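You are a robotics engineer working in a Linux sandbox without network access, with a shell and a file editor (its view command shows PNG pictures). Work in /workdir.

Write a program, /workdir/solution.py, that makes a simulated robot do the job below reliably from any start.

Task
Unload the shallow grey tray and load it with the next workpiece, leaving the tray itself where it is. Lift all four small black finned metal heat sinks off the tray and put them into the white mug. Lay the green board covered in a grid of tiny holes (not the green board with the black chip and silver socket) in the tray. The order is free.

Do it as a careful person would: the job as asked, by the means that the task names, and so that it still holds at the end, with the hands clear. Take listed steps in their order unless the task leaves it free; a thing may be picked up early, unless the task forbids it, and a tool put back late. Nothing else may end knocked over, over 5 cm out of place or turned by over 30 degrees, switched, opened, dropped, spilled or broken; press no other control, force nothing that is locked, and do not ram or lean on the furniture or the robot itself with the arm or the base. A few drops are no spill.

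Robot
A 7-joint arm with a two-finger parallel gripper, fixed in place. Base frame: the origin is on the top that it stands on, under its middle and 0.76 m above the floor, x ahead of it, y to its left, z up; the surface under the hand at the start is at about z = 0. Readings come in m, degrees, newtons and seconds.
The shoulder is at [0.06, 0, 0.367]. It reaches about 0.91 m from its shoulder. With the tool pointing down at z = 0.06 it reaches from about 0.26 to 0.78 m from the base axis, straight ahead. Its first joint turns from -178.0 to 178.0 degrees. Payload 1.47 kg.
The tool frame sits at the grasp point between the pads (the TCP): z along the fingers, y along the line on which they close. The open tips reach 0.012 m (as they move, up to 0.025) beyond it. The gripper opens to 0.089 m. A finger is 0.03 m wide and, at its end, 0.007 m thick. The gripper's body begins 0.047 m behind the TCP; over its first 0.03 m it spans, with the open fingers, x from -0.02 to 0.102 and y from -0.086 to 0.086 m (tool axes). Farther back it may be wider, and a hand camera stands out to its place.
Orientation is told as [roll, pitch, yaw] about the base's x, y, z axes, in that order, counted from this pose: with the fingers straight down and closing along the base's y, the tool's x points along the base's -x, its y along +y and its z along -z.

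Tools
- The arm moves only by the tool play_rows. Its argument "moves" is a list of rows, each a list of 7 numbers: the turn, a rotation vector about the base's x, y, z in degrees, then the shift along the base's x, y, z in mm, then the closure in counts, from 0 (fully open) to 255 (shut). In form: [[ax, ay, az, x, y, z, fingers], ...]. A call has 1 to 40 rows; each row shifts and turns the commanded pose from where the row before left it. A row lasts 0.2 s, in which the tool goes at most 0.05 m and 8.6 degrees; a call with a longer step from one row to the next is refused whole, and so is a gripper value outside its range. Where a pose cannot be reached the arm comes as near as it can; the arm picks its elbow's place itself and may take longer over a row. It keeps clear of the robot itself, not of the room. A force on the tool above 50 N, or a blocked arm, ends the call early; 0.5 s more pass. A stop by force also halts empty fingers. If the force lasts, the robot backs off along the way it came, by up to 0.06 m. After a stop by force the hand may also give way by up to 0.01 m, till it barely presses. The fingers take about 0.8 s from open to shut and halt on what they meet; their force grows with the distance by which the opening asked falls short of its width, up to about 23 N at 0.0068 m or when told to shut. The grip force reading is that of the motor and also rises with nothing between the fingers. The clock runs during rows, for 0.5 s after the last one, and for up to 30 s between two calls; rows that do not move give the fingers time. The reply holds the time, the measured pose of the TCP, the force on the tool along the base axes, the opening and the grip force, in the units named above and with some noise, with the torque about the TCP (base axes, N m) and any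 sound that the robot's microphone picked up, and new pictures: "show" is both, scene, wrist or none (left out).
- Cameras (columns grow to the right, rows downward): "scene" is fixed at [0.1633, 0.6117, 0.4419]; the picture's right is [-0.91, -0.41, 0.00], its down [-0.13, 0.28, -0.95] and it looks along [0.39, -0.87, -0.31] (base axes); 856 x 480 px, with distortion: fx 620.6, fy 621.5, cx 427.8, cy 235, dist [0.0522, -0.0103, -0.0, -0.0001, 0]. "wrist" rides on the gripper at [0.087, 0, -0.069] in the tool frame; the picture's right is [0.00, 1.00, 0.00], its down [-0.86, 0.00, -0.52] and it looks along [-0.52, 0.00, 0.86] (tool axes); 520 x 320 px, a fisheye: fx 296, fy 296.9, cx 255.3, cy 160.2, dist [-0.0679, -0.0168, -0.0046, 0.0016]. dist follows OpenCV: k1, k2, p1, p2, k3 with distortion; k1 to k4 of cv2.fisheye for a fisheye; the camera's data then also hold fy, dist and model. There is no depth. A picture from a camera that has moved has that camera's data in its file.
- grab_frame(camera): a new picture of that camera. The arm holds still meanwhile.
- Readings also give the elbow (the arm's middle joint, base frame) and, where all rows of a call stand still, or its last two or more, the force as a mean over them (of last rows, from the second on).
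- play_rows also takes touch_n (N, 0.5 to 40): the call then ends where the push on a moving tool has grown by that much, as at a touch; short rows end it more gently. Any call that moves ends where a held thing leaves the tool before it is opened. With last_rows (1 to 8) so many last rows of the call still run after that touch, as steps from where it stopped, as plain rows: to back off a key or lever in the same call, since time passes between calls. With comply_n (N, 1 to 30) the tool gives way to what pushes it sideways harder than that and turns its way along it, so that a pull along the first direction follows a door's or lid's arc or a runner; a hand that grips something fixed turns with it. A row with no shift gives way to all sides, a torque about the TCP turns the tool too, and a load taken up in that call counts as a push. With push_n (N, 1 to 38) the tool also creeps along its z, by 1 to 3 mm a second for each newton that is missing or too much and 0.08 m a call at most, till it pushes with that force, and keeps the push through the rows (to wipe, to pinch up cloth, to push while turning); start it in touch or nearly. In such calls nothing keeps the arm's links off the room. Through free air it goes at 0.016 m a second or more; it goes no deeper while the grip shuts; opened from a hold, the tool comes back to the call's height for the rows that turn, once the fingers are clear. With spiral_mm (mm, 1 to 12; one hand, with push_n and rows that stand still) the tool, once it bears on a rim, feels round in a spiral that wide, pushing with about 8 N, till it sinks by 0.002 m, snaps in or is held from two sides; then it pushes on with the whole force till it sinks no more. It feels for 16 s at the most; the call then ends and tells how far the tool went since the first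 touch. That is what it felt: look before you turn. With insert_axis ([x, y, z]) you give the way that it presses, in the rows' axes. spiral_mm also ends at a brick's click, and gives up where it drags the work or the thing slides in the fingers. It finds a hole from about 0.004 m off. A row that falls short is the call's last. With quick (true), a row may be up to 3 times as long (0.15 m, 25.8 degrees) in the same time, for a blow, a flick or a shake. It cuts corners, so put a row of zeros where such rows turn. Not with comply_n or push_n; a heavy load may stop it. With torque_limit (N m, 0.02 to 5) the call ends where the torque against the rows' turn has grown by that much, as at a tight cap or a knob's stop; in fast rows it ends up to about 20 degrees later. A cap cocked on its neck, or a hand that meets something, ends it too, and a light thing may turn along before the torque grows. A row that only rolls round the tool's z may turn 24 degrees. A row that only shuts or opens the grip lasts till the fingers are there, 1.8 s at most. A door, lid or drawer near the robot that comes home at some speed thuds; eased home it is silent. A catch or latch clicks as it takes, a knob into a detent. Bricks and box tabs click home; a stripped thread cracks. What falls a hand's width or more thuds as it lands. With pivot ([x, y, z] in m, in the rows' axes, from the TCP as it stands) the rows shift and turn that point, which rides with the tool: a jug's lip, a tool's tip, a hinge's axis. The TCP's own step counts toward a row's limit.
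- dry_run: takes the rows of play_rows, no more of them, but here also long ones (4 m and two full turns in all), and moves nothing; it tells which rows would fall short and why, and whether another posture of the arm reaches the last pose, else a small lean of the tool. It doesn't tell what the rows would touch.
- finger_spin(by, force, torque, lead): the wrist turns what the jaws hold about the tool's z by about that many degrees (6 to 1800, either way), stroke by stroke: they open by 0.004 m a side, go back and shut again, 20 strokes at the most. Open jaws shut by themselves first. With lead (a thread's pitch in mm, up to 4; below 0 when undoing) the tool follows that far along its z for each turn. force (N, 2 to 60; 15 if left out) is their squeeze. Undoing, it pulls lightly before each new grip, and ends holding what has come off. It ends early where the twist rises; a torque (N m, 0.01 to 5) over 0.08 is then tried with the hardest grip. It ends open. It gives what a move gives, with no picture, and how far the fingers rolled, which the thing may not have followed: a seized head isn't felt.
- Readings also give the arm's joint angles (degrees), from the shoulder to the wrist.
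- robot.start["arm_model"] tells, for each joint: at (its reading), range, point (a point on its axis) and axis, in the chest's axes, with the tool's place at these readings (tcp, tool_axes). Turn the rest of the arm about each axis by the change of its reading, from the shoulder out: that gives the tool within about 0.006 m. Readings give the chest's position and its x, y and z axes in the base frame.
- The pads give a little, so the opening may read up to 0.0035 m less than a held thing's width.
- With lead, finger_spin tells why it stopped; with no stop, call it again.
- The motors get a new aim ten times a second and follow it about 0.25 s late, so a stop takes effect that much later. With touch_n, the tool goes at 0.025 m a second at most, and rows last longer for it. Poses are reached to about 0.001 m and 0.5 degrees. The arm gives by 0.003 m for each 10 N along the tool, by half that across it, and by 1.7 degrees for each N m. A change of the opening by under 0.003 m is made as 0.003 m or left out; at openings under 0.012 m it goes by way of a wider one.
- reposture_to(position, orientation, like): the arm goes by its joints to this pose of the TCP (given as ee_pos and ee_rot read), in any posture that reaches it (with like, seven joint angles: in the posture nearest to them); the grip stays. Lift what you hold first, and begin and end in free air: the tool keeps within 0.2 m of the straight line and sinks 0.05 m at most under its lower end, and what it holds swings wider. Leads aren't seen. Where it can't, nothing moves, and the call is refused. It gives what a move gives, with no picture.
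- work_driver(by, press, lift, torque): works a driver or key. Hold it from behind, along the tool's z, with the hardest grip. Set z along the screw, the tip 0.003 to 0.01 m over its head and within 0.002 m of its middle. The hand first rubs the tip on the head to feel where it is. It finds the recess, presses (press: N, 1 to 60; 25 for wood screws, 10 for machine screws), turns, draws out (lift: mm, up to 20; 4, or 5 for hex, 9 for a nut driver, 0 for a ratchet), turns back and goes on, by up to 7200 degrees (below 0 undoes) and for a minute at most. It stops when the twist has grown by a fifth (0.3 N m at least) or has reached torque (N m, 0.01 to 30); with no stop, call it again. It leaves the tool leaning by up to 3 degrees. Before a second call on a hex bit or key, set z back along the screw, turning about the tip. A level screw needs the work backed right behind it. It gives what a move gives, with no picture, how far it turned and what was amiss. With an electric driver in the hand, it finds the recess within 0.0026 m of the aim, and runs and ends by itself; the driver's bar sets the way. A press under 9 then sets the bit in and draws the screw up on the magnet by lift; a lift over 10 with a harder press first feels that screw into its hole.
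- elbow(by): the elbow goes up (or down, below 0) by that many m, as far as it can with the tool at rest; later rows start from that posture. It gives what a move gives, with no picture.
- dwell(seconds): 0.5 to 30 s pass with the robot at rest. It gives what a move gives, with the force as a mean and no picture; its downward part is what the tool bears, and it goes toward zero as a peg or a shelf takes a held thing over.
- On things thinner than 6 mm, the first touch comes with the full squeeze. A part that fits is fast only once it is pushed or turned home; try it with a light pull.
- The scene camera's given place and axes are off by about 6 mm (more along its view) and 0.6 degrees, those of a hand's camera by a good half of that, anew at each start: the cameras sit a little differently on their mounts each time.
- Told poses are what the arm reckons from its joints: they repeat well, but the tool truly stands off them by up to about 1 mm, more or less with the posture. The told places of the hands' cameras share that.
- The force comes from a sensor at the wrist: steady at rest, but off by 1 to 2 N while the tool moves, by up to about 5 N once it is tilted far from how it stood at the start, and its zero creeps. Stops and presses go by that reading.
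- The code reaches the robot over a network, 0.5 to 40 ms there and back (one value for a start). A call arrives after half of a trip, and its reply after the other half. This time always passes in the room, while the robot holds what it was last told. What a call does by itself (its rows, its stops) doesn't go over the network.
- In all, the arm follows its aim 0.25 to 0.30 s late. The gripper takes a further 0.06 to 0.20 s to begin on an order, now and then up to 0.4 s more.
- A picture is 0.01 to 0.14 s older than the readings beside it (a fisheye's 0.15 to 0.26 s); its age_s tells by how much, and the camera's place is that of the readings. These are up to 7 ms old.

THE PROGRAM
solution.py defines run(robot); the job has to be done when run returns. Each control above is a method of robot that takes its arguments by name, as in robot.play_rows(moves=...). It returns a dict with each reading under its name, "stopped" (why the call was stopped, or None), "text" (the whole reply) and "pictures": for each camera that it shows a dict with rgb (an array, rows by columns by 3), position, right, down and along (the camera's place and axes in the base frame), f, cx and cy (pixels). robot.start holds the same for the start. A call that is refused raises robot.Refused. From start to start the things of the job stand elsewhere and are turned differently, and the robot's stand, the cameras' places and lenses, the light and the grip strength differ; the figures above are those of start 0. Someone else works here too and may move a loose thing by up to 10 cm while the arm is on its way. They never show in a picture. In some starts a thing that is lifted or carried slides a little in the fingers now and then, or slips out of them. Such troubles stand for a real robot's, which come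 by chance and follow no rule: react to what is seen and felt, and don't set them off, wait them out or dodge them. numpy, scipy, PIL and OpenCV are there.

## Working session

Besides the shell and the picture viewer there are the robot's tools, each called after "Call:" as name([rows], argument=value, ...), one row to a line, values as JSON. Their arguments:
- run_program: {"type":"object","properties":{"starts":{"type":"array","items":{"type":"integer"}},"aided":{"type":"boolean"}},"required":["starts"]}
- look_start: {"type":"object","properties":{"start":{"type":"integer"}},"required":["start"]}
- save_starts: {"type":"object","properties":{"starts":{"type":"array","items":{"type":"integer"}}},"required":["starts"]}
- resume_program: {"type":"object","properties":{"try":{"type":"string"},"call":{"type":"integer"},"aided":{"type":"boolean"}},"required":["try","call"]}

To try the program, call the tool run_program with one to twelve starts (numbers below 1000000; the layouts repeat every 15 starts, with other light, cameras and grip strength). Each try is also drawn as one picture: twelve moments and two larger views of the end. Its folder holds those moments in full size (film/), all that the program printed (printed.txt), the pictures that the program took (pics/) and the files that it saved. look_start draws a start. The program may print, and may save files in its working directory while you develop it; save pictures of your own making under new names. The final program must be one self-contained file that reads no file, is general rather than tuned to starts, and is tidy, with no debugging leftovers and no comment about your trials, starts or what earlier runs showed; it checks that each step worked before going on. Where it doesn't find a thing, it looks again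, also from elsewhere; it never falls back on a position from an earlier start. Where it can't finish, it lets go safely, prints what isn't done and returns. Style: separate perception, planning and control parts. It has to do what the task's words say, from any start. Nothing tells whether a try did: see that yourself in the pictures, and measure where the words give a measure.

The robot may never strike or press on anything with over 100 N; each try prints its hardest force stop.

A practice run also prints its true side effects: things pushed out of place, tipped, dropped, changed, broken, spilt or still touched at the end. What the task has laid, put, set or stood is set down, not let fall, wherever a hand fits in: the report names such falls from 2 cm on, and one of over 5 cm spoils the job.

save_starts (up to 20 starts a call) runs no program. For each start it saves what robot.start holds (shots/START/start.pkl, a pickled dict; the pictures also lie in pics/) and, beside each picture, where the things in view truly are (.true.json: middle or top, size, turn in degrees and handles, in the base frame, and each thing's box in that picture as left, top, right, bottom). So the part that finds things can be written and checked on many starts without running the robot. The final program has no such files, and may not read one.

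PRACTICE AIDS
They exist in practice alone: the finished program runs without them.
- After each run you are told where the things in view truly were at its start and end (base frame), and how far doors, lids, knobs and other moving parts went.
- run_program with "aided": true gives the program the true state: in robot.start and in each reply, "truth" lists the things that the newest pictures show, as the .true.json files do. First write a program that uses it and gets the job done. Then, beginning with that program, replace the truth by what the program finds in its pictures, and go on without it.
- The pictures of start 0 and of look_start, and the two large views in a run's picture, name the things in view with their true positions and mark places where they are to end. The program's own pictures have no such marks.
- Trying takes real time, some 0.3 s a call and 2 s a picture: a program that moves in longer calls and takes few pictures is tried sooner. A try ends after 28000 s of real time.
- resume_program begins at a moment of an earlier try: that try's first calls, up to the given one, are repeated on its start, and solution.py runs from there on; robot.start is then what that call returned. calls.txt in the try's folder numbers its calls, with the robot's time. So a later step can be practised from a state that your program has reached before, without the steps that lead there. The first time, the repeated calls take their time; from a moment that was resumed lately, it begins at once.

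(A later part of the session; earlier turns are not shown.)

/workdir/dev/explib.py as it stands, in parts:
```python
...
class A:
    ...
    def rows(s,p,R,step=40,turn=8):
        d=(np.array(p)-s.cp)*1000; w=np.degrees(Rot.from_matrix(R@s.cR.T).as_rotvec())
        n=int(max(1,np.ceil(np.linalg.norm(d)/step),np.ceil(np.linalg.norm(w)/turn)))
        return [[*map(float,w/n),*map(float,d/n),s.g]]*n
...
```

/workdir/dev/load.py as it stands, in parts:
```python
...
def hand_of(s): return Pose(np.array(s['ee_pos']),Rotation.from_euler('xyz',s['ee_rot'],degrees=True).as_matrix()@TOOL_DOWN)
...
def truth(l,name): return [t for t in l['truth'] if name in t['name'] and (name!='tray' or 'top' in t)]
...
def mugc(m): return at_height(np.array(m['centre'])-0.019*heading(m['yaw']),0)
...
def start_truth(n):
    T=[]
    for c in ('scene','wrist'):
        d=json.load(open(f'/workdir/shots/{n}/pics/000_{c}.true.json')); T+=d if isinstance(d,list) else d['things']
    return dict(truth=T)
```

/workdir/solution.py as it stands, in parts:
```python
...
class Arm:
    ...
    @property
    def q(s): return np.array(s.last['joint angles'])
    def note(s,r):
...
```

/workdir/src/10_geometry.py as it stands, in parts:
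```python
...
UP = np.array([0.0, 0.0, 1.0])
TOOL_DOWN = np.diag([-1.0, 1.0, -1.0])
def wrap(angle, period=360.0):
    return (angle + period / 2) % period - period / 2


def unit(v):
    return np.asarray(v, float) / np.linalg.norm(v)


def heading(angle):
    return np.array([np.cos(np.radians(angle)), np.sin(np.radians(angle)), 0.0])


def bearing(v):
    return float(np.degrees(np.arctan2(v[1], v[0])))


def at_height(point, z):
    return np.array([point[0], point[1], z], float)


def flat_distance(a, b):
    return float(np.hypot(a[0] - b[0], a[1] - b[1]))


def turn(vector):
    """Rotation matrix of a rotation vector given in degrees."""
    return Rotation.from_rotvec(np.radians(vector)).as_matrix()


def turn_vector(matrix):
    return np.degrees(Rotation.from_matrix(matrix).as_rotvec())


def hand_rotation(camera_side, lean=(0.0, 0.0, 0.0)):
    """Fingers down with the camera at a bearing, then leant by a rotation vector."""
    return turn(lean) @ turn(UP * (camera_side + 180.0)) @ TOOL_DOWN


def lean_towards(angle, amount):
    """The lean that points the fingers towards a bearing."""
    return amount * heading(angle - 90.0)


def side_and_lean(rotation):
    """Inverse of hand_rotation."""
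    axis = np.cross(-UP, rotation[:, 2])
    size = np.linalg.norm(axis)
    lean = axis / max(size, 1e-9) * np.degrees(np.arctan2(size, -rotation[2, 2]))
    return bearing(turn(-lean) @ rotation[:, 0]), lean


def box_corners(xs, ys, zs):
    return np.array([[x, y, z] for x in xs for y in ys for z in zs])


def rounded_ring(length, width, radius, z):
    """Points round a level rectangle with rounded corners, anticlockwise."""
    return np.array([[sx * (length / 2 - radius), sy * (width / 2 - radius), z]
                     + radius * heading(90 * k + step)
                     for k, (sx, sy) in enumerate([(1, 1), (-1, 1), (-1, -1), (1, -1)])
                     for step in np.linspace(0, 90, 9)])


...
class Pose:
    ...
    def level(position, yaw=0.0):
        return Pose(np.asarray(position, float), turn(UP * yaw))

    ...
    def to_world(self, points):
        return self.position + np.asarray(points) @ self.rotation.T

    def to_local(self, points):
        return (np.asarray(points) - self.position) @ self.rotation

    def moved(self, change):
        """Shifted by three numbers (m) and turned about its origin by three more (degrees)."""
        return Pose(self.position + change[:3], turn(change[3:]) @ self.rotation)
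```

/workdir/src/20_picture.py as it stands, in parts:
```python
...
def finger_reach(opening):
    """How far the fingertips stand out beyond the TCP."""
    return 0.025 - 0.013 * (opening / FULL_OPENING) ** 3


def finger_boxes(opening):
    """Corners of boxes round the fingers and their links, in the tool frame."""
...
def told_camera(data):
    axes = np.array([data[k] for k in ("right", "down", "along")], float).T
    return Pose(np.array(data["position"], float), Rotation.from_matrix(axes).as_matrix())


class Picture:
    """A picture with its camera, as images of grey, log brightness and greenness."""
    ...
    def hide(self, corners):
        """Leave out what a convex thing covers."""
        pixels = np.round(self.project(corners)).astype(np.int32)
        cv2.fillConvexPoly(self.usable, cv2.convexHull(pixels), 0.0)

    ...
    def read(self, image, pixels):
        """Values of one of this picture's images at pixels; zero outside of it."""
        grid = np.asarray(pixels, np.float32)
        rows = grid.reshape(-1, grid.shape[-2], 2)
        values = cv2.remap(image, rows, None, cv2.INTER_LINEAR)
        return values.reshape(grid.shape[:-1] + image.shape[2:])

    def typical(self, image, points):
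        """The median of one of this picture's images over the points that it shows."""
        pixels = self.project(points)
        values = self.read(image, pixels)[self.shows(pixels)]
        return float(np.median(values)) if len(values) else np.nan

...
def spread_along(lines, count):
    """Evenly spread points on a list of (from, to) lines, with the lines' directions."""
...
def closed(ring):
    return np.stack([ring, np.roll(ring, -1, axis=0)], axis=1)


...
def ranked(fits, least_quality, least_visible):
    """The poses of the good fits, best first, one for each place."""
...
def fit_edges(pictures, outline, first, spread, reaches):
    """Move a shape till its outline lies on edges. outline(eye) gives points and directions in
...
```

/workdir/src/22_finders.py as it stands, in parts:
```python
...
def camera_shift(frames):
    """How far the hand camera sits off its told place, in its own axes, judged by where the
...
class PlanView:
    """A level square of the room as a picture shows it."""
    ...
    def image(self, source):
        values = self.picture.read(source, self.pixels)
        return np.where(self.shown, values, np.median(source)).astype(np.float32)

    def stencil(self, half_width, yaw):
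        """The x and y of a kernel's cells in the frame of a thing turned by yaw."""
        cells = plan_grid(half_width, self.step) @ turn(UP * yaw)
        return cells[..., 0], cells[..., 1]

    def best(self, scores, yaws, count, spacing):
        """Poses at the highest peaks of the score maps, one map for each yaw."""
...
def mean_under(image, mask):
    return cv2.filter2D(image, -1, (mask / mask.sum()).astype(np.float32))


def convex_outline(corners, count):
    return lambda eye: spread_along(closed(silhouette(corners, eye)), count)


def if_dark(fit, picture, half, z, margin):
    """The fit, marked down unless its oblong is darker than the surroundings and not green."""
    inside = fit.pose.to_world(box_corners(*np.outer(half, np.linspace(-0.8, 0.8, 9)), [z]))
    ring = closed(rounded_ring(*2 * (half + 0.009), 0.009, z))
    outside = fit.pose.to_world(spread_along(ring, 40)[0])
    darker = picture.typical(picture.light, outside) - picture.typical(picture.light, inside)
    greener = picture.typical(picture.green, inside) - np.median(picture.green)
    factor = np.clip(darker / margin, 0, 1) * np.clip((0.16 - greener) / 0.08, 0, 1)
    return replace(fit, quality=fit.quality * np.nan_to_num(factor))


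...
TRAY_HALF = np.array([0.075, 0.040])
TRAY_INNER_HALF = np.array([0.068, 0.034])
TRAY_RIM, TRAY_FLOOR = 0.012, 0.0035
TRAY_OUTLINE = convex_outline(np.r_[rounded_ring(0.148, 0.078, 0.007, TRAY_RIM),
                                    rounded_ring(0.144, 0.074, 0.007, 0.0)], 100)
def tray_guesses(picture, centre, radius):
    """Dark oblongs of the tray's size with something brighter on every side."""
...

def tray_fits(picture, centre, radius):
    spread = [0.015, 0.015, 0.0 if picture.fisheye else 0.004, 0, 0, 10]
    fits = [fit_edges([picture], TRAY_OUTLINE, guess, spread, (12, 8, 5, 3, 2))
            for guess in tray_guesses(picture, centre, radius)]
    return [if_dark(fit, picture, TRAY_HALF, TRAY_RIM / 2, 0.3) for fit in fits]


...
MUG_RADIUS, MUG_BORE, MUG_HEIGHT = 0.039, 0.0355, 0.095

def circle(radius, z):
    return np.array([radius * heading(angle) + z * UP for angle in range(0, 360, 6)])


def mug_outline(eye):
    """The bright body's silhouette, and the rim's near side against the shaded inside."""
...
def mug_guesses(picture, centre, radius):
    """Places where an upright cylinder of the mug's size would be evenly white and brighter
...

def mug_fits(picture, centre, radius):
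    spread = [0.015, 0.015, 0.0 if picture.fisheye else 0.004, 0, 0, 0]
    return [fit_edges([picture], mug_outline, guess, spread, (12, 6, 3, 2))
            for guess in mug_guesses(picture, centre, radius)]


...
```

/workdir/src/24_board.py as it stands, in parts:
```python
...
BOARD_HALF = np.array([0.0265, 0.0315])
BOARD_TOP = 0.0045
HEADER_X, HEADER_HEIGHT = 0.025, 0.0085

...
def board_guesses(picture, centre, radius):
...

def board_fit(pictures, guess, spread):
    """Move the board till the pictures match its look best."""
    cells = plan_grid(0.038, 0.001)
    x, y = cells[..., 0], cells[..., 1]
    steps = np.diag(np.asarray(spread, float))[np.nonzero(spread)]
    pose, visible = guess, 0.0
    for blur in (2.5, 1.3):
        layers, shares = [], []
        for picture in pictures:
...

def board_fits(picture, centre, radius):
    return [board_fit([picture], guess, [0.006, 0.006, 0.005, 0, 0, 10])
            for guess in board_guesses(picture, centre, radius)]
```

```bash
cd /workdir && python - <<'E'
s=open('src/22_finders.py').read()
i=s.index('def if_dark'); j=s.index('# ----',i)
s=s[:i]+'''def if_dark(fit, picture, inside, outside, margin):
    """The fit, marked down unless the points inside are darker than those outside and not green."""
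    darker = picture.typical(picture.light, outside) - picture.typical(picture.light, inside)
    greener = picture.typical(picture.green, inside) - np.median(picture.green)
    factor = np.clip(darker / margin, 0, 1) * np.clip((0.16 - greener) / 0.08, 0, 1)
    return replace(fit, quality=fit.quality * np.nan_to_num(factor))


'''+s[j:]
i=s.index('def tray_fits'); j=s.index('# ----',i)
s=s[:i]+'''def tray_ring(margin, z):
    """Points round the tray, a margin outside of its edge."""
    return spread_along(closed(rounded_ring(*2 * (TRAY_HALF + margin), 0.007, z)), 120)[0]


def find_trays(picture, centre, radius):
    spread = [0.015, 0.015, 0.0 if picture.fisheye else 0.004, 0, 0, 10]
    fits = [fit_edges([picture], TRAY_OUTLINE, guess, spread, (12, 8, 5, 3, 2))
            for guess in tray_guesses(picture, centre, radius)]
    inside, outside = tray_ring(-0.011, TRAY_RIM / 2), tray_ring(0.012, TRAY_RIM / 2)
    return ranked([if_dark(f, picture, f.pose.to_world(inside), f.pose.to_world(outside), 0.25)
                   for f in fits], 0.55, 0.6)


def within_tray(tray, points, margin):
    return bool(np.all(np.abs(tray.to_local(points)[..., :2]) < TRAY_INNER_HALF + margin))


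'''+s[j:]
i=s.index('def mug_fits')
s=s[:i]+'''def mug_fit(picture, guess):
    spread = [0.015, 0.015, 0.0 if picture.fisheye else 0.004, 0, 0, 0]
    return fit_edges([picture], mug_outline, guess, spread, (12, 6, 3, 2))


def find_mugs(picture, centre, radius):
    guesses = [Pose.level(at_height(centre, 0.0))] + mug_guesses(picture, centre, radius)
    return ranked([mug_fit(picture, guess) for guess in guesses], 0.55, 0.5)


# ---------------------------------------------------------------------------
# Perception: the heat sinks (the origin is in the middle; they may rest on any face)
# ---------------------------------------------------------------------------

SINK_HALF = np.array([0.0115, 0.0125, 0.008])
SINK_CORNERS = box_corners(*np.outer(SINK_HALF, [-1, 1]))
SINK_OUTLINE = convex_outline(0.96 * SINK_CORNERS, 48)
SINK_RESTS = [np.eye(3), turn([90, 0, 0]), turn([0, 90, 0])]


def sink_half_height(rotation):
    return float(np.abs(rotation[2]) @ SINK_HALF)


def sink_guesses(picture, centre, radius):
    """Small spots that are darker than what lies round them."""
    view = PlanView(picture, centre, radius, 0.002)
    light = view.image(picture.light)
    x, y = view.stencil(0.03, 0.0)
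    distance, angle = np.hypot(x, y), np.degrees(np.arctan2(y, x))
    around = [mean_under(light, (np.abs(distance - 0.022) < 0.005) & (np.abs(wrap(angle - a)) < 23))
              for a in range(0, 360, 45)]
    score = np.mean(np.sort(around, axis=0)[1:5], axis=0) - mean_under(light, distance < 0.011)
    return view.best([score - 0.15], [0.0], 8, 0.012)


def sink_fit(pictures, centre, height_spread):
    """The best fit near a place, over the faces that it may rest on and its turns."""
    spread = [0.004, 0.004, height_spread, 0, 0, 12]
    fits = [fit_edges(pictures, SINK_OUTLINE, Pose(centre, turn(UP * yaw) @ rest), spread, (6, 4, 3, 2))
            for rest in SINK_RESTS for yaw in range(0, 180, 30)]
    fit = max(fits, key=lambda f: f.quality * f.visible - 3 * sink_half_height(f.pose.rotation))
    middle = fit.pose.position
    return if_dark(fit, pictures[0], middle + circle(0.005, 0.0), middle + circle(0.026, 0.0), 0.4)


def find_sinks(picture, centre, radius, least_quality):
    fits = [sink_fit([picture], g.position, 0.0) for g in sink_guesses(picture, centre, radius)]
    return ranked(fits, least_quality, 0.9)


'''
s=s.replace('''def circle(radius, z):
    return np.array([radius * heading(angle) + z * UP for angle in range(0, 360, 6)])


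''','')
open('src/22_finders.py','w').write(s)
s=open('src/10_geometry.py').read()
s=s.replace('''def rounded_ring(''','''def circle(radius, z):
    return np.array([radius * heading(angle) + z * UP for angle in range(0, 360, 6)])


def rounded_ring(''')
s+='''    def turned_about(self, pivot, vector):
        return Pose(pivot + turn(vector) @ (self.position - pivot), turn(vector) @ self.rotation)

    def shifted(self, offset):
        return Pose(self.position + offset, self.rotation)

    def backed(self, distance):
        """Drawn back along its own z."""
        return self.shifted(-distance * self.rotation[:, 2])


'''
s=s.replace("self.rotation)\n\n\n    def turned_about","self.rotation)\n\n    def turned_about")
open('src/10_geometry.py','w').write(s)
s=open('src/24_board.py').read()
i=s.index('def board_fits')
s=s[:i]+'''def find_boards(picture, centre, radius):
    return ranked([board_fit([picture], guess, [0.006, 0.006, 0.005, 0, 0, 10])
                   for guess in board_guesses(picture, centre, radius)], 0.7, 0.7)


'''
s=s.replace("BOARD_TOP = 0.0045\n","BOARD_CORNERS = box_corners(*np.outer(BOARD_HALF, [-1, 1]), [0.0])\nBOARD_TOP = 0.0048\n")
open('src/24_board.py','w').write(s)
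E
cat > src/30_kin.py <<'E'
# ---------------------------------------------------------------------------
# Planning: the arm's reach and posture
# ---------------------------------------------------------------------------

class Kinematics:
    """The arm's joints, from the model that the robot tells."""

    def __init__(self, start):
        model = start["arm_model"]
        origin, axes = np.array(start["chest position"]), np.array(start["chest axes"])
        self.zero = np.array(model["at"])
        self.limits = np.array(model["range"], float)
        self.points = origin + np.array(model["point"]) @ axes
        self.axes = np.array([unit(a) for a in np.array(model["axis"]) @ axes])
        self.tcp = origin + np.array(model["tcp"]) @ axes
        self.tool = Rotation.from_matrix((np.array(model["tool_axes"]) @ axes).T).as_matrix()
        self.shoulder, elbow, wrist = self.points[[1, 3, 4]]
        self.span = np.linalg.norm(elbow - self.shoulder) + np.linalg.norm(wrist - elbow)
        self.hand_length = self.axes[6] @ (self.tcp - wrist)
        self.hand_offset = np.linalg.norm(np.cross(self.axes[6], self.tcp - wrist))

    def forward(self, joints):
        """The hand's pose and the elbow's place."""
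        steps = turn(self.axes * (np.asarray(joints) - self.zero)[:, None])
        rotation, shift, points = np.eye(3), np.zeros(3), []
        for point, step in zip(self.points, steps):
            points.append(rotation @ point + shift)
            shift = shift + rotation @ (point - step @ point)
            rotation = rotation @ step
        return Pose(rotation @ self.tcp + shift, rotation @ self.tool), points[3]

    def posture(self, pose, aside, distance):
        """Joints for a pose with the elbow a distance aside from the shoulder."""
        outward = bearing(pose.position - self.shoulder)
        sign = np.sign(aside @ heading(outward + 90))
        roll = wrap(outward - side_and_lean(pose.rotation)[0] - 35 * sign)
        first = np.array([outward + 50 * sign, 35, -55 * sign, 120, 40 * sign, 50, roll])

        def misfit(joints):
            hand, elbow = self.forward(joints)
            return np.r_[hand.position - pose.position,
                         0.004 * turn_vector(hand.rotation @ pose.rotation.T),
                         0.1 * ((elbow - self.shoulder) @ aside - distance)]

        low, high = self.limits.T
        return least_squares(misfit, np.clip(first, low + 1, high - 1), bounds=(low, high)).x

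    def slack(self, pose):
        """By how much the arm could stretch farther at a pose, in metres."""
        along = pose.rotation[:, 2]
        to_hand = pose.position - self.hand_length * along - self.shoulder
        across = np.linalg.norm(np.cross(to_hand, along)) - self.hand_offset
        return self.span - np.hypot(to_hand @ along, across)

    def within_reach(self, pose, pivot, outward=None, margin=0.01):
        """The pose, leant outward about a pivot as little as reaching it takes; else None."""
        outward = bearing(pivot - self.shoulder) if outward is None else outward
        for amount in range(0, 46):
            leant = pose.turned_about(pivot, lean_towards(outward, amount))
            if self.slack(leant) > margin:
                return leant
        return None


E
cat > src/32_plan.py <<'E'
# ---------------------------------------------------------------------------
# Planning: views and grasps
# ---------------------------------------------------------------------------

class Bench:
    """The directions at the workplace: ahead from the shoulder to the tray, and front, across
    that towards the open room, where the scene camera stands."""

    def __init__(self, shoulder, tray, scene_camera):
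        self.ahead = bearing(tray - shoulder)
        self.handed = np.sign((scene_camera - shoulder) @ heading(self.ahead + 90))
        self.front = self.ahead + 90 * self.handed

    def awkwardness(self, camera_side):
        """Least with the hand camera towards the front, where it has room; the wrist's
        range ends a little beyond that."""
        angle = self.handed * wrap(camera_side - self.ahead)
        return abs(angle - 65) / 90 + 10 * (angle > 118 or angle < -135)

    def handiest(self, angle, period):
        return min(np.arange(angle, angle + 359, period), key=self.awkwardness)


def view_pose(mount, target, camera_side, distance, slant):
    """The hand's pose that aims its camera at a target, slant degrees off the vertical."""
    built_in = np.degrees(np.arccos(mount.rotation[2, 2]))
    rotation = hand_rotation(camera_side, lean_towards(camera_side, built_in - slant))
    return Pose(target - rotation @ (mount.position + distance * mount.rotation[:, 2]), rotation)


def clearance(hand, opening, obstacles):
    """The least gap between points and the hand, as it comes down to a pose."""
    local = hand.to_local(obstacles)
    x, y, z = local[:, 0], np.abs(local[:, 1]), local[:, 2]
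    half, tip = opening / 2, finger_reach(opening)
    parts = [(-0.015, 0.015, half, half + 0.007, tip),
             (-0.015, 0.015, half, half + 0.0135, tip - 0.010),
             (-0.018, 0.018, 0.0, half + 0.035, tip - 0.046),
             (-0.040, 0.102, 0.0, half + 0.050, -0.047)]
    return min(np.max([x0 - x, x - x1, y0 - y, y - y1, z - z1], axis=0).min()
               for x0, x1, y0, y1, z1 in parts)


def obstacle_points(tray, mug, sinks):
    rings = [tray.to_world(tray_ring(-margin, TRAY_RIM)) for margin in (0.0, 0.004)]
    rings += [mug.to_world(circle(MUG_RADIUS, z)) for z in np.linspace(0.015, MUG_HEIGHT, 5)]
    block = box_corners(*np.outer(SINK_HALF, np.linspace(-1, 1, 5)))
    return np.concatenate(rings + [sink.to_world(block) for sink in sinks])


@dataclass(frozen=True)
class Grasp:
    pose: Pose
    opening: float
    cost: float


def sink_grasps(sink, obstacles, bench, kinematics):
    """Grasps across the heat sink's upper part, best first, one for each side of the camera."""
    top = sink.position + sink_half_height(sink.rotation) * UP
    grasps = []
    for axis in np.argsort(np.abs(sink.rotation[2]))[:2]:
        for side in bearing(sink.rotation[:, axis]) + np.array([90, 270]):
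            options = []
            for gap, depth, lean in product((0.007, 0.004), (0.012, 0.007), (0, -20, 20)):
                opening = 2 * (SINK_HALF[axis] + gap)
                pose = Pose(top + (finger_reach(opening) - depth) * UP, hand_rotation(side))
                pivot = top - depth / 2 * UP
                pose = kinematics.within_reach(pose.turned_about(pivot, lean_towards(side, lean)), pivot)
                if pose is not None:
                    crowding = max(0.0, 0.003 - clearance(pose, opening, obstacles)) / 0.001
                    cost = crowding + bench.awkwardness(side) + abs(lean) / 20 - 60 * (gap + depth)
                    options.append(Grasp(pose, opening, cost))
            grasps += sorted(options, key=lambda grasp: grasp.cost)[:1]
    return sorted(grasps, key=lambda grasp: grasp.cost)


def board_grasps(board, obstacles, bench, kinematics):
    """Pinches on the board's pin headers, best first."""
    opening, grasps = 0.014, []
    for header, end in product((-1, 1), (-1, 1)):
        top = board.to_world([header * HEADER_X, 0.0, HEADER_HEIGHT])
        along, down = end * board.rotation[:, 1], -board.rotation[:, 2]
        upright = Pose(top, np.array([along, np.cross(down, along), down]).T)
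        upright = upright.backed(finger_reach(opening) - 0.0075)
        outward = bearing(top - kinematics.shoulder)
        askew = wrap(board.yaw - outward, 180)
        pose = kinematics.within_reach(upright, top, outward + askew * (abs(askew) < 30), 0.008)
        if pose is not None:
            crowding = max(0.0, 0.002 - clearance(pose, opening, obstacles)) / 0.001
            cost = crowding + bench.awkwardness(bearing(along)) - 10 * kinematics.slack(upright)
            grasps.append(Grasp(pose, opening, cost))
    return sorted(grasps, key=lambda grasp: grasp.cost)


def pinched_board(board, hand):
    """The board's pose in the tool frame, once the pads have pulled its header square."""
    across = np.array([0.0, np.sign(hand.to_local(board.position)[1]), 0.0])
    along = unit(board.rotation[:, 1] @ hand.rotation * [1, 0, 1])
    up = np.cross(across, along)
    along, up = np.sign(-up[2]) * np.array([along, up])
    header_top = (finger_reach(0.0) - 0.0075) * UP
    return Pose(header_top + HEADER_X * across - HEADER_HEIGHT * up, np.array([across, along, up]).T)


def laying_pose(tray, held, bench):
    """The hand's pose that lays a board, held as given, flat in the middle of the tray."""
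    rotations = [turn(UP * (tray.yaw + angle)) @ held.rotation.T for angle in (90, 270)]
    rotation = min(rotations, key=lambda r: bench.awkwardness(side_and_lean(r)[0]))
    return Pose(tray.position + (TRAY_FLOOR + BOARD_TOP) * UP - rotation @ held.position, rotation)


E
cat > src/40_control.py <<'E'
# ---------------------------------------------------------------------------
# Control
# ---------------------------------------------------------------------------

class Setback(Exception):
    """A step did not work; it may be tried again."""


class Slipped(Setback):
    """What the hand held has left it."""


def hand_pose(readings):
    rotation = Rotation.from_euler("xyz", readings["ee_rot"], degrees=True).as_matrix()
    return Pose(np.array(readings["ee_pos"], float), rotation @ TOOL_DOWN)


class Arm:
    """Moves of the hand and its fingers, each checked against the readings."""

    def __init__(self, robot):
        self.robot, self.readings = robot, robot.start
        self.kinematics = Kinematics(robot.start)
        self.closure = 0
        self.held_width = None

    @property
    def pose(self):
        return hand_pose(self.readings)

    @property
    def opening(self):
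        return self.readings["opening"]

    def rows_to(self, goal, step):
        """A straight way to a pose; the hand rolls the way that keeps its wrist in range."""
        here = self.pose
        (side, lean), (goal_side, goal_lean) = map(side_and_lean, (here.rotation, goal.rotation))
        roll = wrap(goal_side - side)
        sweep = wrap(bearing(goal.position) - bearing(here.position))
        wrist = self.readings["joint angles"][6] + sweep - roll
        if abs(wrist) > 185:
            roll += 360 * np.sign(wrist)
        shift = goal.position - here.position
        count = int(max(np.linalg.norm(shift) / step,
                        (abs(roll) + np.linalg.norm(goal_lean - lean)) / 8)) + 1
        rotations = [hand_rotation(side + roll * t, lean + (goal_lean - lean) * t)
                     for t in np.linspace(0, 1, count + 1)]
        return [[*turn_vector(b @ a.T).tolist(), *(1000 * shift / count).tolist(), self.closure]
                for a, b in zip(rotations, rotations[1:])]

    def play(self, rows, **options):
        """Run rows; tells whether they were stopped."""
        for first in range(0, len(rows), 40):
            self.readings = self.robot.play_rows(moves=rows[first:first + 40], **options)
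            self.check_hold()
            if self.readings["stopped"]:
                return True
        return False

    def check_hold(self):
        if self.held_width is None:
            return
        gone = "left the tool" in (self.readings["stopped"] or "")
        if gone or self.opening < 0.5 * self.held_width:
            self.held_width = None
            raise Slipped("it slipped out of the fingers")

    def move(self, goal, step=0.04):
        """Go to a pose through free air."""
        for tolerance in (0.003, 0.008):
            if self.play(self.rows_to(goal, step)):
                raise Setback(f"the arm was stopped: {self.readings['stopped']}")
            if np.linalg.norm(goal.position - self.pose.position) < tolerance:
                return
        raise Setback("the arm can't reach the place")

    def travel(self, goal, height, step=0.04):
        """Go to a pose, keeping above a height on the way."""
        here = self.pose
        if flat_distance(here.position, goal.position) > 0.03:
            for pose in (here, goal):
                if pose.position[2] < height - 0.01:
                    self.move(Pose(at_height(pose.position, height), pose.rotation), step)
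        self.move(goal, step)

    def feel(self, goal, force, step=0.004):
        """Go slowly towards a pose till something is touched; tells how much of the way is left."""
        self.play(self.rows_to(goal, step), touch_n=force)
        return float(np.linalg.norm(goal.position - self.pose.position))

    def set_opening(self, width):
        self.held_width = None
        closure = int(np.clip(round(255 * (1 - width / 0.0895)), 0, 255)) if width < FULL_OPENING else 0
        if closure != self.closure:
            self.closure = closure
            self.play([[0, 0, 0, 0, 0, 0, closure]])

    def grip(self, least, most):
        """Shut the fingers; tells whether they hold something of such a width."""
        self.set_opening(0.0)
        if least < self.opening < most:
            self.held_width = self.opening
        return self.held_width is not None

    def rest(self):
        self.readings = self.robot.dwell(seconds=0.5)
        self.check_hold()

    def swing_elbow(self, aside):
        """Keep the elbow out to one side, where it is clear of things above the bench."""
        for distance in (0.12, 0.15):
            if (np.array(self.readings["elbow"]) - self.kinematics.shoulder) @ aside > 0.075:
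                return
            joints = self.kinematics.posture(self.pose, aside, distance)
            self.readings = self.robot.reposture_to(
                position=self.readings["ee_pos"], orientation=self.readings["ee_rot"],
                like=joints.tolist())


class Cameras:
    """Takes pictures, with the hand camera's place corrected once it has been measured."""

    def __init__(self, arm):
        self.arm = arm
        hand, camera = arm.pose, told_camera(arm.robot.start["pictures"]["wrist"])
        self.mount = Pose(hand.to_local(camera.position), hand.rotation.T @ camera.rotation)
        self.shift, self.frames = None, []

    def grab(self, name):
        return self.arm.robot.grab_frame(camera=name)["pictures"][name]

    def scene(self):
        data = self.grab("scene")
        return Picture(data, told_camera(data))

    def hand(self, held_corners=None):
        self.arm.rest()
        data, hand = self.grab("wrist"), self.arm.pose
        if self.shift is None and self.arm.opening > FULL_OPENING - 0.001:
            self.frames.append((data, hand))
            self.shift = camera_shift(self.frames) if len(self.frames) >= 3 else None
        camera = told_camera(data)
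        if self.shift is not None:
            camera = camera.shifted(camera.rotation @ self.shift)
        picture = Picture(data, camera)
        for corners in finger_boxes(self.arm.opening) + ([] if held_corners is None else [held_corners]):
            picture.hide(hand.to_world(corners))
        return picture


E
cat > src/50_job.py <<'E'
# ---------------------------------------------------------------------------
# The job
# ---------------------------------------------------------------------------

SINK_COUNT = 4
HIGH, LOW = 0.155, 0.115
HELD_SINK = box_corners((-0.017, 0.017), (-0.016, 0.016), (0.008, 0.040))


class Job:
    def __init__(self, robot):
        self.arm = Arm(robot)
        self.cameras = Cameras(self.arm)
        self.kinematics = self.arm.kinematics
        self.bench = self.tray = self.mug = None
        self.sinks_in_mug, self.board_laid = 0, False
        self.slips, self.misses = [], []

    # Looking

    def look(self, target, side, distance, slant):
        pose = view_pose(self.cameras.mount, target, side, distance, slant)
        pose = self.kinematics.within_reach(pose, target, margin=0.02)
        if pose is None:
            raise Setback("the arm can't reach a place to look from")
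        self.arm.set_opening(FULL_OPENING)
        self.arm.travel(pose, HIGH)
        return self.cameras.hand()

    def discover_tray(self):
        """Find the tray in the scene picture or by looking round, and confirm it from above."""
        shoulder, scene = self.kinematics.shoulder, self.cameras.scene()
        facing = bearing(self.arm.pose.position - shoulder)
        places = [tray.position for tray in find_trays(scene, np.zeros(3), 0.85)[:2]]
        places += [shoulder + 0.48 * heading(facing + angle) for angle in (0, 30, -30)]
        for place in places:
            place = at_height(place, 0.0)
            trays = find_trays(self.look(place, bearing(place - shoulder), 0.33, 20), place, 0.3)
            if trays:
                self.tray = trays[0]
                self.bench = Bench(shoulder, self.tray.position, scene.camera.position)
                return
        raise Setback("the tray was not found")

    def look_at_tray(self):
        """Find the tray again, looking across it; gives the picture."""
        for distance, offset in ((0.26, 0.0), (0.33, 0.0), (0.33, 0.1), (0.33, -0.1)):
            side = self.bench.ahead + wrap(self.tray.yaw + 90 - self.bench.ahead, 180)
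            target = self.tray.position + offset * heading(self.bench.ahead)
            picture = self.look(target, side, distance, 23)
            trays = find_trays(picture, self.tray.position, 0.2)
            if trays:
                moved = flat_distance(trays[0].position, self.tray.position) > 0.03
                self.tray = trays[0]
                if not moved:
                    self.arm.swing_elbow(heading(self.bench.front))
                    return picture
        raise Setback("the tray was not found again")

    def measure_camera(self):
        """Show the open fingers against different backgrounds, till the camera is measured."""
        for angle in (-45, 45, -90, 0, 90):
            if self.cameras.shift is None:
                target = self.tray.position + 0.08 * heading(self.bench.ahead)
                self.look(target, self.bench.ahead + angle, 0.28, 15)

    def discover_mug(self):
        """Find the mug roughly, in the scene picture or else from above the tray."""
        mugs = find_mugs(self.cameras.scene(), self.tray.position, 0.5)
        for offset in (0.1, 0.25, -0.05):
            if not mugs and self.arm.held_width is None:
                target = (self.tray.position + offset * heading(self.bench.ahead)
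                          - 0.15 * heading(self.bench.front))
                mugs = find_mugs(self.look(target, self.bench.front, 0.33, 35), target, 0.3)
        if not mugs:
            raise Setback("the mug was not found")
        self.mug = Pose.level(at_height(mugs[0].position, 0.0))

    def prepare(self):
        self.discover_tray()
        self.look_at_tray()
        self.measure_camera()
        self.discover_mug()

    def untried(self, grasps):
        """The best grasp, counting against those that have missed at this place."""
        if not grasps:
            raise Setback("it lies out of reach")

        def misses(grasp):
            return sum(flat_distance(miss.position, grasp.pose.position) < 0.012
                       and np.trace(miss.rotation.T @ grasp.pose.rotation) > 2.5 for miss in self.misses)

        return min(grasps, key=lambda grasp: grasp.cost + 2.5 * misses(grasp))

    def take(self, grasp, least, most, shortfall):
        """Close in along the fingers, grip and draw back a little."""
        self.arm.move(grasp.pose.backed(0.022), 0.02)
        left = self.arm.feel(grasp.pose, 3.0, 0.003)
        if left > shortfall or not self.arm.grip(least, most):
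            self.misses.append(grasp.pose)
            self.arm.set_opening(grasp.opening)
            self.arm.move(grasp.pose.backed(0.09), 0.02)
            raise Setback("the grasp missed")
        self.arm.move(self.arm.pose.backed(0.03), 0.008)

    # The heat sinks

    def next_sink(self):
        """A heat sink that is not in the mug, the others near it, and a picture of them."""
        picture = self.look_at_tray()
        centre = self.tray.position + (TRAY_FLOOR + SINK_HALF[2]) * UP
        sinks = [sink for sink in find_sinks(picture, centre, 0.1, 0.5)
                 if within_tray(self.tray, sink.position, 0.006)]
        if sinks:
            sinks.sort(key=lambda sink: -sink.position @ heading(self.bench.front))
            return sinks[0], sinks[1:], picture
        places = self.slips[::-1] + [self.tray.position, (self.tray.position + self.mug.position) / 2]
        for place, angle in product(places, (0, 90)):
            place = at_height(place, 0.015)
            picture = self.look(place, self.bench.ahead + angle * self.bench.handed, 0.25, 20)
            sinks = [sink for sink in find_sinks(picture, place, 0.16, 0.85)
                     if flat_distance(sink.position, self.mug.position) > MUG_RADIUS]
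            if sinks:
                return sinks[0], sinks[1:], picture
        return None

    def pick_sink(self, sink, others, picture):
        obstacles = obstacle_points(self.tray, self.mug, others)
        grasp = self.untried(sink_grasps(sink, obstacles, self.bench, self.kinematics))
        self.arm.travel(grasp.pose.backed(0.1), HIGH)
        closer = self.cameras.hand()
        fit = sink_fit([picture, closer], sink.position, 0.006)
        if fit.quality < 0.55 or sink_fit([closer], fit.pose.position, 0.0).quality < 0.4:
            raise Setback("the heat sink is no longer where it was seen")
        grasp = self.untried(sink_grasps(fit.pose, obstacles, self.bench, self.kinematics))
        self.arm.set_opening(grasp.opening)
        self.arm.move(grasp.pose.backed(0.09))
        self.take(grasp, 0.012, 0.032, 0.007)

    def over_mug(self, height):
        pose = Pose(at_height(self.mug.position, height), hand_rotation(self.bench.front))
        pose = self.kinematics.within_reach(pose, at_height(self.mug.position, MUG_HEIGHT), margin=0.005)
        if pose is None:
            raise Setback("the mug stands out of reach")
        return pose

    def aim_at_mug(self):
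        """Bring the hand over the mug as it stands now."""
        for _ in range(5):
            self.arm.travel(self.over_mug(HIGH), HIGH, 0.03)
            mugs = find_mugs(self.cameras.hand(HELD_SINK), self.mug.position, 0.15)
            if not mugs:
                self.arm.move(self.arm.pose.shifted(0.12 * heading(self.bench.front)), 0.03)
                self.discover_mug()
                continue
            moved = flat_distance(mugs[0].position, self.mug.position) > 0.015
            self.mug = mugs[0]
            if not moved:
                return
        raise Setback("the mug was not found under the hand")

    def put_sink_in_mug(self):
        """Lower the heat sink as deep as the hand fits in, and let go of it there."""
        for _ in range(3):
            self.aim_at_mug()
            self.arm.move(self.over_mug(0.14), 0.015)
            self.arm.feel(self.over_mug(0.074), 2.0)
            fit = mug_fit(self.cameras.hand(HELD_SINK), self.mug)
            inside = (self.arm.pose.position[2] < 0.103 and fit.quality > 0.35
                      and flat_distance(fit.pose.position, self.arm.pose.position) < 0.02)
            if inside:
                self.arm.set_opening(self.arm.opening + 0.0045)
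                self.sinks_in_mug += 1
            self.arm.move(self.over_mug(HIGH), 0.02)
            if inside:
                return
        raise Setback("the hand did not get into the mug")

    def unload_one(self):
        """Tells whether there may be more to do."""
        if self.arm.held_width is None:
            found = self.next_sink()
            if found is None:
                return False
            self.pick_sink(*found)
        self.put_sink_in_mug()
        return self.sinks_in_mug < SINK_COUNT

    # The board

    def close_look_at_board(self, place):
        outward = bearing(place - self.kinematics.shoulder)
        picture = self.look(place, outward, 0.2, 0)
        boards = find_boards(picture, place, 0.14)
        return (boards[0], picture) if boards else None

    def locate_board(self):
        """Search the bench for the board; gives its pose and a close picture of it."""
        ahead, front = heading(self.bench.ahead), heading(self.bench.front)
        places = self.slips[-1:] + [self.tray.position + along * ahead + across * front for along, across
                                    in ((0.28, 0), (0.05, 0), (0.38, 0), (0.25, -0.08), (-0.1, 0))]
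        for place in places:
            place = at_height(place, 0.012)
            picture = self.look(place, self.bench.ahead, 0.3, 0)
            for board in find_boards(picture, place, 0.26)[:2]:
                found = self.close_look_at_board(at_height(board.position, 0.012))
                if found:
                    return found
        raise Setback("the perforated board was not found")

    def pick_board(self):
        """Gives the board's pose in the hand."""
        board, picture = self.locate_board()
        obstacles = obstacle_points(self.tray, self.mug, [])
        grasp = self.untried(board_grasps(board, obstacles, self.bench, self.kinematics))
        self.arm.move(grasp.pose.backed(0.1))
        closer = self.cameras.hand()
        fit = board_fit([picture, closer], board, [0.006, 0.006, 0.006, 3, 3, 10])
        if fit.quality < 0.68:
            raise Setback("the board is no longer where it was seen")
        board = fit.pose if fit.pose.rotation[2, 2] < 0.99 else Pose.level(fit.pose.position, fit.pose.yaw)
        grasp = self.untried(board_grasps(board, obstacles, self.bench, self.kinematics))
        self.arm.set_opening(grasp.opening)
        self.arm.move(grasp.pose.backed(0.08))
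        self.take(grasp, 0.0012, 0.006, 0.009)
        self.arm.move(grasp.pose.backed(0.09), 0.015)
        return pinched_board(board, grasp.pose)

    def lay_board(self, held):
        corners = held.to_world(box_corners(*np.outer(BOARD_HALF + 0.004, [-1, 1]), [-0.006, 0.01]))
        for aside, height in ((0.1, LOW), (0.1, HIGH), (0.0, HIGH), (0.2, HIGH)):
            pose = laying_pose(self.tray, held, self.bench)
            place = pose.position + aside * np.sign(held.position[1]) * pose.rotation[:, 1]
            self.arm.travel(Pose(at_height(place, height), pose.rotation), LOW, 0.025)
            trays = find_trays(self.cameras.hand(corners), self.tray.position, 0.2)
            if trays:
                self.tray = trays[0]
                break
        else:
            raise Setback("the tray was not found again")
        pose = laying_pose(self.tray, held, self.bench)
        self.arm.travel(pose.shifted(0.025 * UP), LOW, 0.02)
        self.arm.feel(pose.shifted(-0.008 * UP), 2.0, 0.002)
        self.arm.set_opening(0.012)
        self.arm.move(self.arm.pose.backed(0.1), 0.02)

    def board_in_tray(self):
        picture = self.look_at_tray()
        centre = self.tray.position + (TRAY_FLOOR + BOARD_TOP) * UP
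        fits = [board_fit([picture], Pose(at_height(board.position, centre[2]), board.rotation),
                          [0.006, 0.006, 0, 0, 0, 10]) for board in find_boards(picture, centre, 0.1)]
        return any(within_tray(self.tray, fit.pose.to_world(BOARD_CORNERS), 0.003) for fit in fits)

    def load_board(self):
        """Tells whether there may be more to do."""
        if self.arm.held_width is None:
            self.held_board = self.pick_board()
        self.lay_board(self.held_board)
        self.board_laid = self.board_in_tray()
        return not self.board_laid

    # Keeping at it

    def repeat(self, step, tries):
        """Run a step till it has no more to do, going on after setbacks."""
        self.slips, self.misses = [], []
        for _ in range(tries):
            try:
                if not step():
                    break
            except (Setback, self.arm.robot.Refused) as setback:
                print(f"Setback: {setback}.")
                if isinstance(setback, Slipped):
                    self.slips.append(self.arm.pose.position)
                self.get_clear()
        self.let_go()

    def get_clear(self):
        pose = self.arm.pose
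        if pose.position[2] < LOW:
            self.arm.play(self.arm.rows_to(pose.backed(LOW - pose.position[2]), 0.02))

    def let_go(self):
        """Set down whatever is still in the hand, over the tray if that can be reached."""
        if self.arm.held_width is None:
            return
        with suppress(Setback):
            self.arm.travel(Pose(at_height(self.tray.position, LOW), self.arm.pose.rotation), HIGH)
        with suppress(Setback):
            self.arm.feel(Pose(at_height(self.arm.pose.position, 0.02), self.arm.pose.rotation), 2.0)
        self.arm.set_opening(self.arm.opening + 0.008)
        self.get_clear()

    def report(self):
        if self.sinks_in_mug < SINK_COUNT:
            print(f"Not done: only {self.sinks_in_mug} of {SINK_COUNT} heat sinks are known to be in the mug.")
        if not self.board_laid:
            print("Not done: the perforated board is not in the tray.")


def run(robot):
    job = Job(robot)
    job.repeat(job.prepare, 3)
    if job.mug is not None:
        job.repeat(job.unload_one, 14)
        job.repeat(job.load_board, 6)
    job.report()
E
cat > src/00_head.py <<'E'
"""Move the four heat sinks from the grey tray into the mug, then lay the perforated board in it.

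Lengths are in metres and angles in degrees, in the robot's base frame unless said otherwise.
"""
from contextlib import suppress
from dataclasses import dataclass, replace
from itertools import product

import cv2
import numpy as np
from scipy.optimize import least_squares
from scipy.spatial.transform import Rotation

FULL_OPENING = 0.089


E
cat > dev/tail.py <<'E'


# ---- development recorder ----
import pickle as _pk, traceback as _tb
_LOG=[]; _EV=[]; _ST={}
def _fmt(v):
    if isinstance(v,Pose): return f"P({v.position[0]:.4f},{v.position[1]:.4f},{v.position[2]:.4f} y{v.yaw:.0f} t{np.degrees(np.arccos(np.clip(abs(v.rotation[2,2]),0,1))):.0f})"
    if isinstance(v,Fit): return f"F({_fmt(v.pose)} q{v.quality:.2f} v{v.visible:.2f})"
    if isinstance(v,(list,tuple)): return '['+' '.join(map(_fmt,v))+']'
    if isinstance(v,np.ndarray): return str(np.round(v,4)) if v.size<8 else 'arr'
    if isinstance(v,float): return f"{v:.4f}"
    if isinstance(v,Picture): return 'pic'
    if 'Grasp' in type(v).__name__: return f"G({_fmt(v.pose)} o{v.opening:.3f} c{v.cost:.2f})"
    return str(v)[:60]
def _ev(s): _EV.append(f"[{_ST.get('n',0)} t{_ST.get('s',{}).get('clock',0):.0f} p{len(_LOG)-1}] {s}")
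class _Rec:
    def __init__(s,r): s.r=r; s.start=r.start; s.Refused=r.Refused; _ST['s']={k:v for k,v in r.start.items() if k!='pictures'}; _ST['n']=0
    def __getattr__(s,n):
        def f(**k):
            r=getattr(s.r,n)(**k); _ST['n']+=1
            if n=='grab_frame':
                import sys; fr=sys._getframe(); names=[]
                while fr: names.append(fr.f_code.co_name); fr=fr.f_back
                tag=[x for x in names if x not in('f','grab','hand','scene','look','g')][0]
                _LOG.append(dict(tag=tag,cam=k['camera'],pic=r['pictures'][k['camera']],state=_ST['s'],truth=r.get('truth'),call=_ST['n']))
            elif 'ee_pos' in r:
                _ST['s']={a:b for a,b in r.items() if a!='pictures'}
                if r.get('stopped') or n=='reposture_to': _ev(f"{n} {(r.get('stopped') or '')[:70]} at {np.round(r['ee_pos'],3)} o={r['opening']} elbow {np.round(r['elbow'],2)}")
            return r
        return f
def _spy(owner,name):
    o=owner[name] if isinstance(owner,dict) else getattr(owner,name)
    def g(*a,**k):
        import sys; top=sys._getframe(1).f_code.co_name
        r=o(*a,**k)
        if top not in('<listcomp>','find_sinks','find_mugs','find_boards','find_trays'): _ev(f"{name} -> {_fmt(r)}"+(f" o={a[0].opening}" if name=='grip' else ''))
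        return r
    if isinstance(owner,dict): owner[name]=g
    else: setattr(owner,name,g)
for _n in 'find_trays find_mugs find_sinks find_boards sink_fit mug_fit board_fit camera_shift'.split(): _spy(globals(),_n)
for _c,_n in ((Job,'untried'),(Job,'board_in_tray'),(Arm,'feel'),(Arm,'grip')): _spy(_c,_n)
_print=print
def print(*a): _ev('PRINT '+' '.join(map(str,a))); _print(*a)
_run=run
def run(robot):
    try: _run(_Rec(robot))
    except Exception: _ev(_tb.format_exc()); raise
    finally:
        _ev('END'); _pk.dump(_LOG,open('log.pkl','wb')); open('events.txt','w').write('\n'.join(_EV)+'\n')
E
cat > dev/build.sh <<'E'
#!/bin/bash
cd /workdir; cat src/*.py > solution.py; [ "$1" = dev ] && cat dev/tail.py >> solution.py; python -c "import ast;ast.parse(open('solution.py').read())"; wc -l solution.py
E
chmod +x dev/build.sh; dev/build.sh dev; python -m pyflakes solution.py 2>&1 | head
cat > /tmp/a.py <<'E'
exec(open('/workdir/dev/load.py').read())
for n in (0,1,2):
    s=pickle.load(open(f'shots/{n}/start.pkl','rb')); K=Kinematics(s); l=start_truth(n); t=truth(l,'tray')[0]; T=Pose.level(at_height(t['top'],0),t['yaw'])
    B=Bench(K.shoulder,T.position,np.array(s['pictures']['scene']['position'])); H=hand_of(s); c=told_camera(s['pictures']['wrist']); M=Pose(H.to_local(c.position),H.rotation.T@c.rotation)
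    v=view_pose(M,T.position,B.ahead,.26,23); q=K.posture(v,heading(B.front),.12); h,e=K.forward(q); print(v.position,q.round(),(h.position-v.position)*1000,e)
    b=truth(l,'perfor')[0]; bd=Pose.level(np.array(b['centre'])-.0015*UP,b['yaw']); ob=obstacle_points(T,Pose.level(mugc(truth(l,'mug')[0])),[])
    G=board_grasps(bd,ob,B,K)
    for g in G: print('  ',g.pose.position,side_and_lean(g.pose.rotation),round(g.cost,2))
    held=pinched_board(bd,G[0].pose); lp=laying_pose(T,held,B); print(held.position,np.linalg.det(held.rotation),lp.position,side_and_lean(lp.rotation))
    hs=[Pose.level(h['centre'],h['yaw']) for h in truth(l,'heat sink')]; ob=obstacle_points(T,Pose.level(mugc(truth(l,'mug')[0])),hs[1:])
    for g in sink_grasps(hs[0],ob,B,K): print('  s',g.pose.position,side_and_lean(g.pose.rotation),g.opening,round(g.cost,2))
    for tg,d in ((bd.position,.2),(T.position+.28*heading(B.ahead),.3),(T.position+.38*heading(B.ahead),.3)):
        v=K.within_reach(view_pose(M,tg,B.ahead,d,0),tg,margin=.02); print('  v',v.position,side_and_lean(v.rotation))
E
python /tmp/a.py
```

```text
1294 solution.py
python3.13: No module named pyflakes
[ 0.455 -0.01   0.158] [ 87.  23. -83. 148.  49.  29. -35.] [0. 0. 0.] [0.118 0.118 0.634]
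   [ 0.772 -0.024  0.037] (99.00000000000001, array([ 0.156, -0.988,  0.   ])) 0.33
   [ 0.818 -0.017  0.037] (99.00000000000001, array([  2.034, -12.84 ,   0.   ])) 0.82
   [ 0.772 -0.024  0.037] (-81.0, array([ 0.156, -0.988,  0.   ])) 1.54
   [ 0.818 -0.017  0.037] (-81.0, array([  2.034, -12.84 ,   0.   ])) 2.03
[0.    0.025 0.026] 1.0 [ 0.405 -0.01   0.034] (90.00000000000001, array([-0., -0.,  0.]))
  s [0.43  0.043 0.032] (89.99999999999997, array([ 0., -0.,  0.])) 0.037 -0.85
  s [0.43  0.043 0.032] (-90.00000000000003, array([ 0., -0.,  0.])) 0.037 0.57
  s [0.43  0.043 0.037] (-7.016709298534876e-15, array([ 0., -0.,  0.])) 0.033 4.05
  s [0.43  0.043 0.037] (180.0, array([ 0., -0.,  0.])) 0.033 16.05
  v [ 0.759 -0.019  0.107] (-1.532269614345539, array([ -0.834, -31.174,   0.   ]))
  v [ 0.672 -0.016  0.195] (-1.532269614345539, array([ -0.834, -31.174,   0.   ]))
  v [ 0.772 -0.019  0.195] (-1.532269614345539, array([ -0.834, -31.174,   0.   ]))
[0.362 0.352 0.158] [114.  27. -63. 134.  46.  33. -33.] [0. 0. 0.] [0.039 0.16  0.618]
   [0.595 0.56  0.037] (144.0, array([ 14.562, -10.58 ,   0.   ])) 0.93
   [0.622 0.597 0.034] (144.0, array([ 29.125, -21.16 ,   0.   ])) 1.43
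   [0.595 0.56  0.037] (-36.0, array([ 14.562, -10.58 ,   0.   ])) 2.27
   [0.622 0.597 0.034] (-36.0, array([ 29.125, -21.16 ,   0.   ])) 2.76
[0.    0.025 0.026] 1.0 [0.328 0.314 0.034] (135.0, array([-0., -0.,  0.]))
  s [0.309 0.37  0.032] (135.0, array([ 0., -0.,  0.])) 0.037 -0.88
  s [0.309 0.37  0.032] (-45.000000000000014, array([ 0., -0.,  0.])) 0.037 0.66
  s [0.309 0.37  0.037] (45.0, array([ 0., -0.,  0.])) 0.033 3.75
  s [0.309 0.37  0.037] (-135.00000000000003, array([ 0., -0.,  0.])) 0.033 14.22
  v [0.588 0.557 0.107] (49.24595539071184, array([ 23.535, -20.282,   0.   ]))
  v [0.503 0.516 0.196] (49.24595539071184, array([ 23.535, -20.282,   0.   ]))
  v [0.569 0.592 0.196] (49.24595539071184, array([ 23.535, -20.282,   0.   ]))
[ 0.556 -0.011  0.158] [ 56.  30. -57. 127.  45.  35. -32.] [0. 0. 0.] [0.192 0.117 0.606]
   [ 0.864 -0.025  0.035] (99.00000000000001, array([  4.537, -28.643,   0.   ])) 1.32
   [ 0.864 -0.025  0.035] (-81.0, array([  4.537, -28.643,   0.   ])) 2.53
[-0.     0.025  0.026] 1.0 [ 0.505 -0.01   0.034] (90.00000000000001, array([ 0.,  0., -0.]))
  s [0.53  0.043 0.032] (89.99999999999999, array([ 0., -0.,  0.])) 0.037 -0.85
  s [0.53  0.043 0.032] (-90.00000000000001, array([ 0., -0.,  0.])) 0.037 0.57
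  s [0.53  0.043 0.037] (-7.016709298534876e-15, array([ 0., -0.,  0.])) 0.033 4.05
  s [0.53  0.043 0.037] (180.0, array([ 0., -0.,  0.])) 0.033 16.05
  v [ 0.859 -0.019  0.107] (-1.2186160333347882, array([ -0.661, -31.085,   0.   ]))
  v [ 0.772 -0.016  0.196] (-1.2186160333347882, array([ -0.661, -31.085,   0.   ]))
  v [ 0.872 -0.018  0.196] (-1.2186160333347882, array([ -0.661, -31.085,   0.   ]))
```

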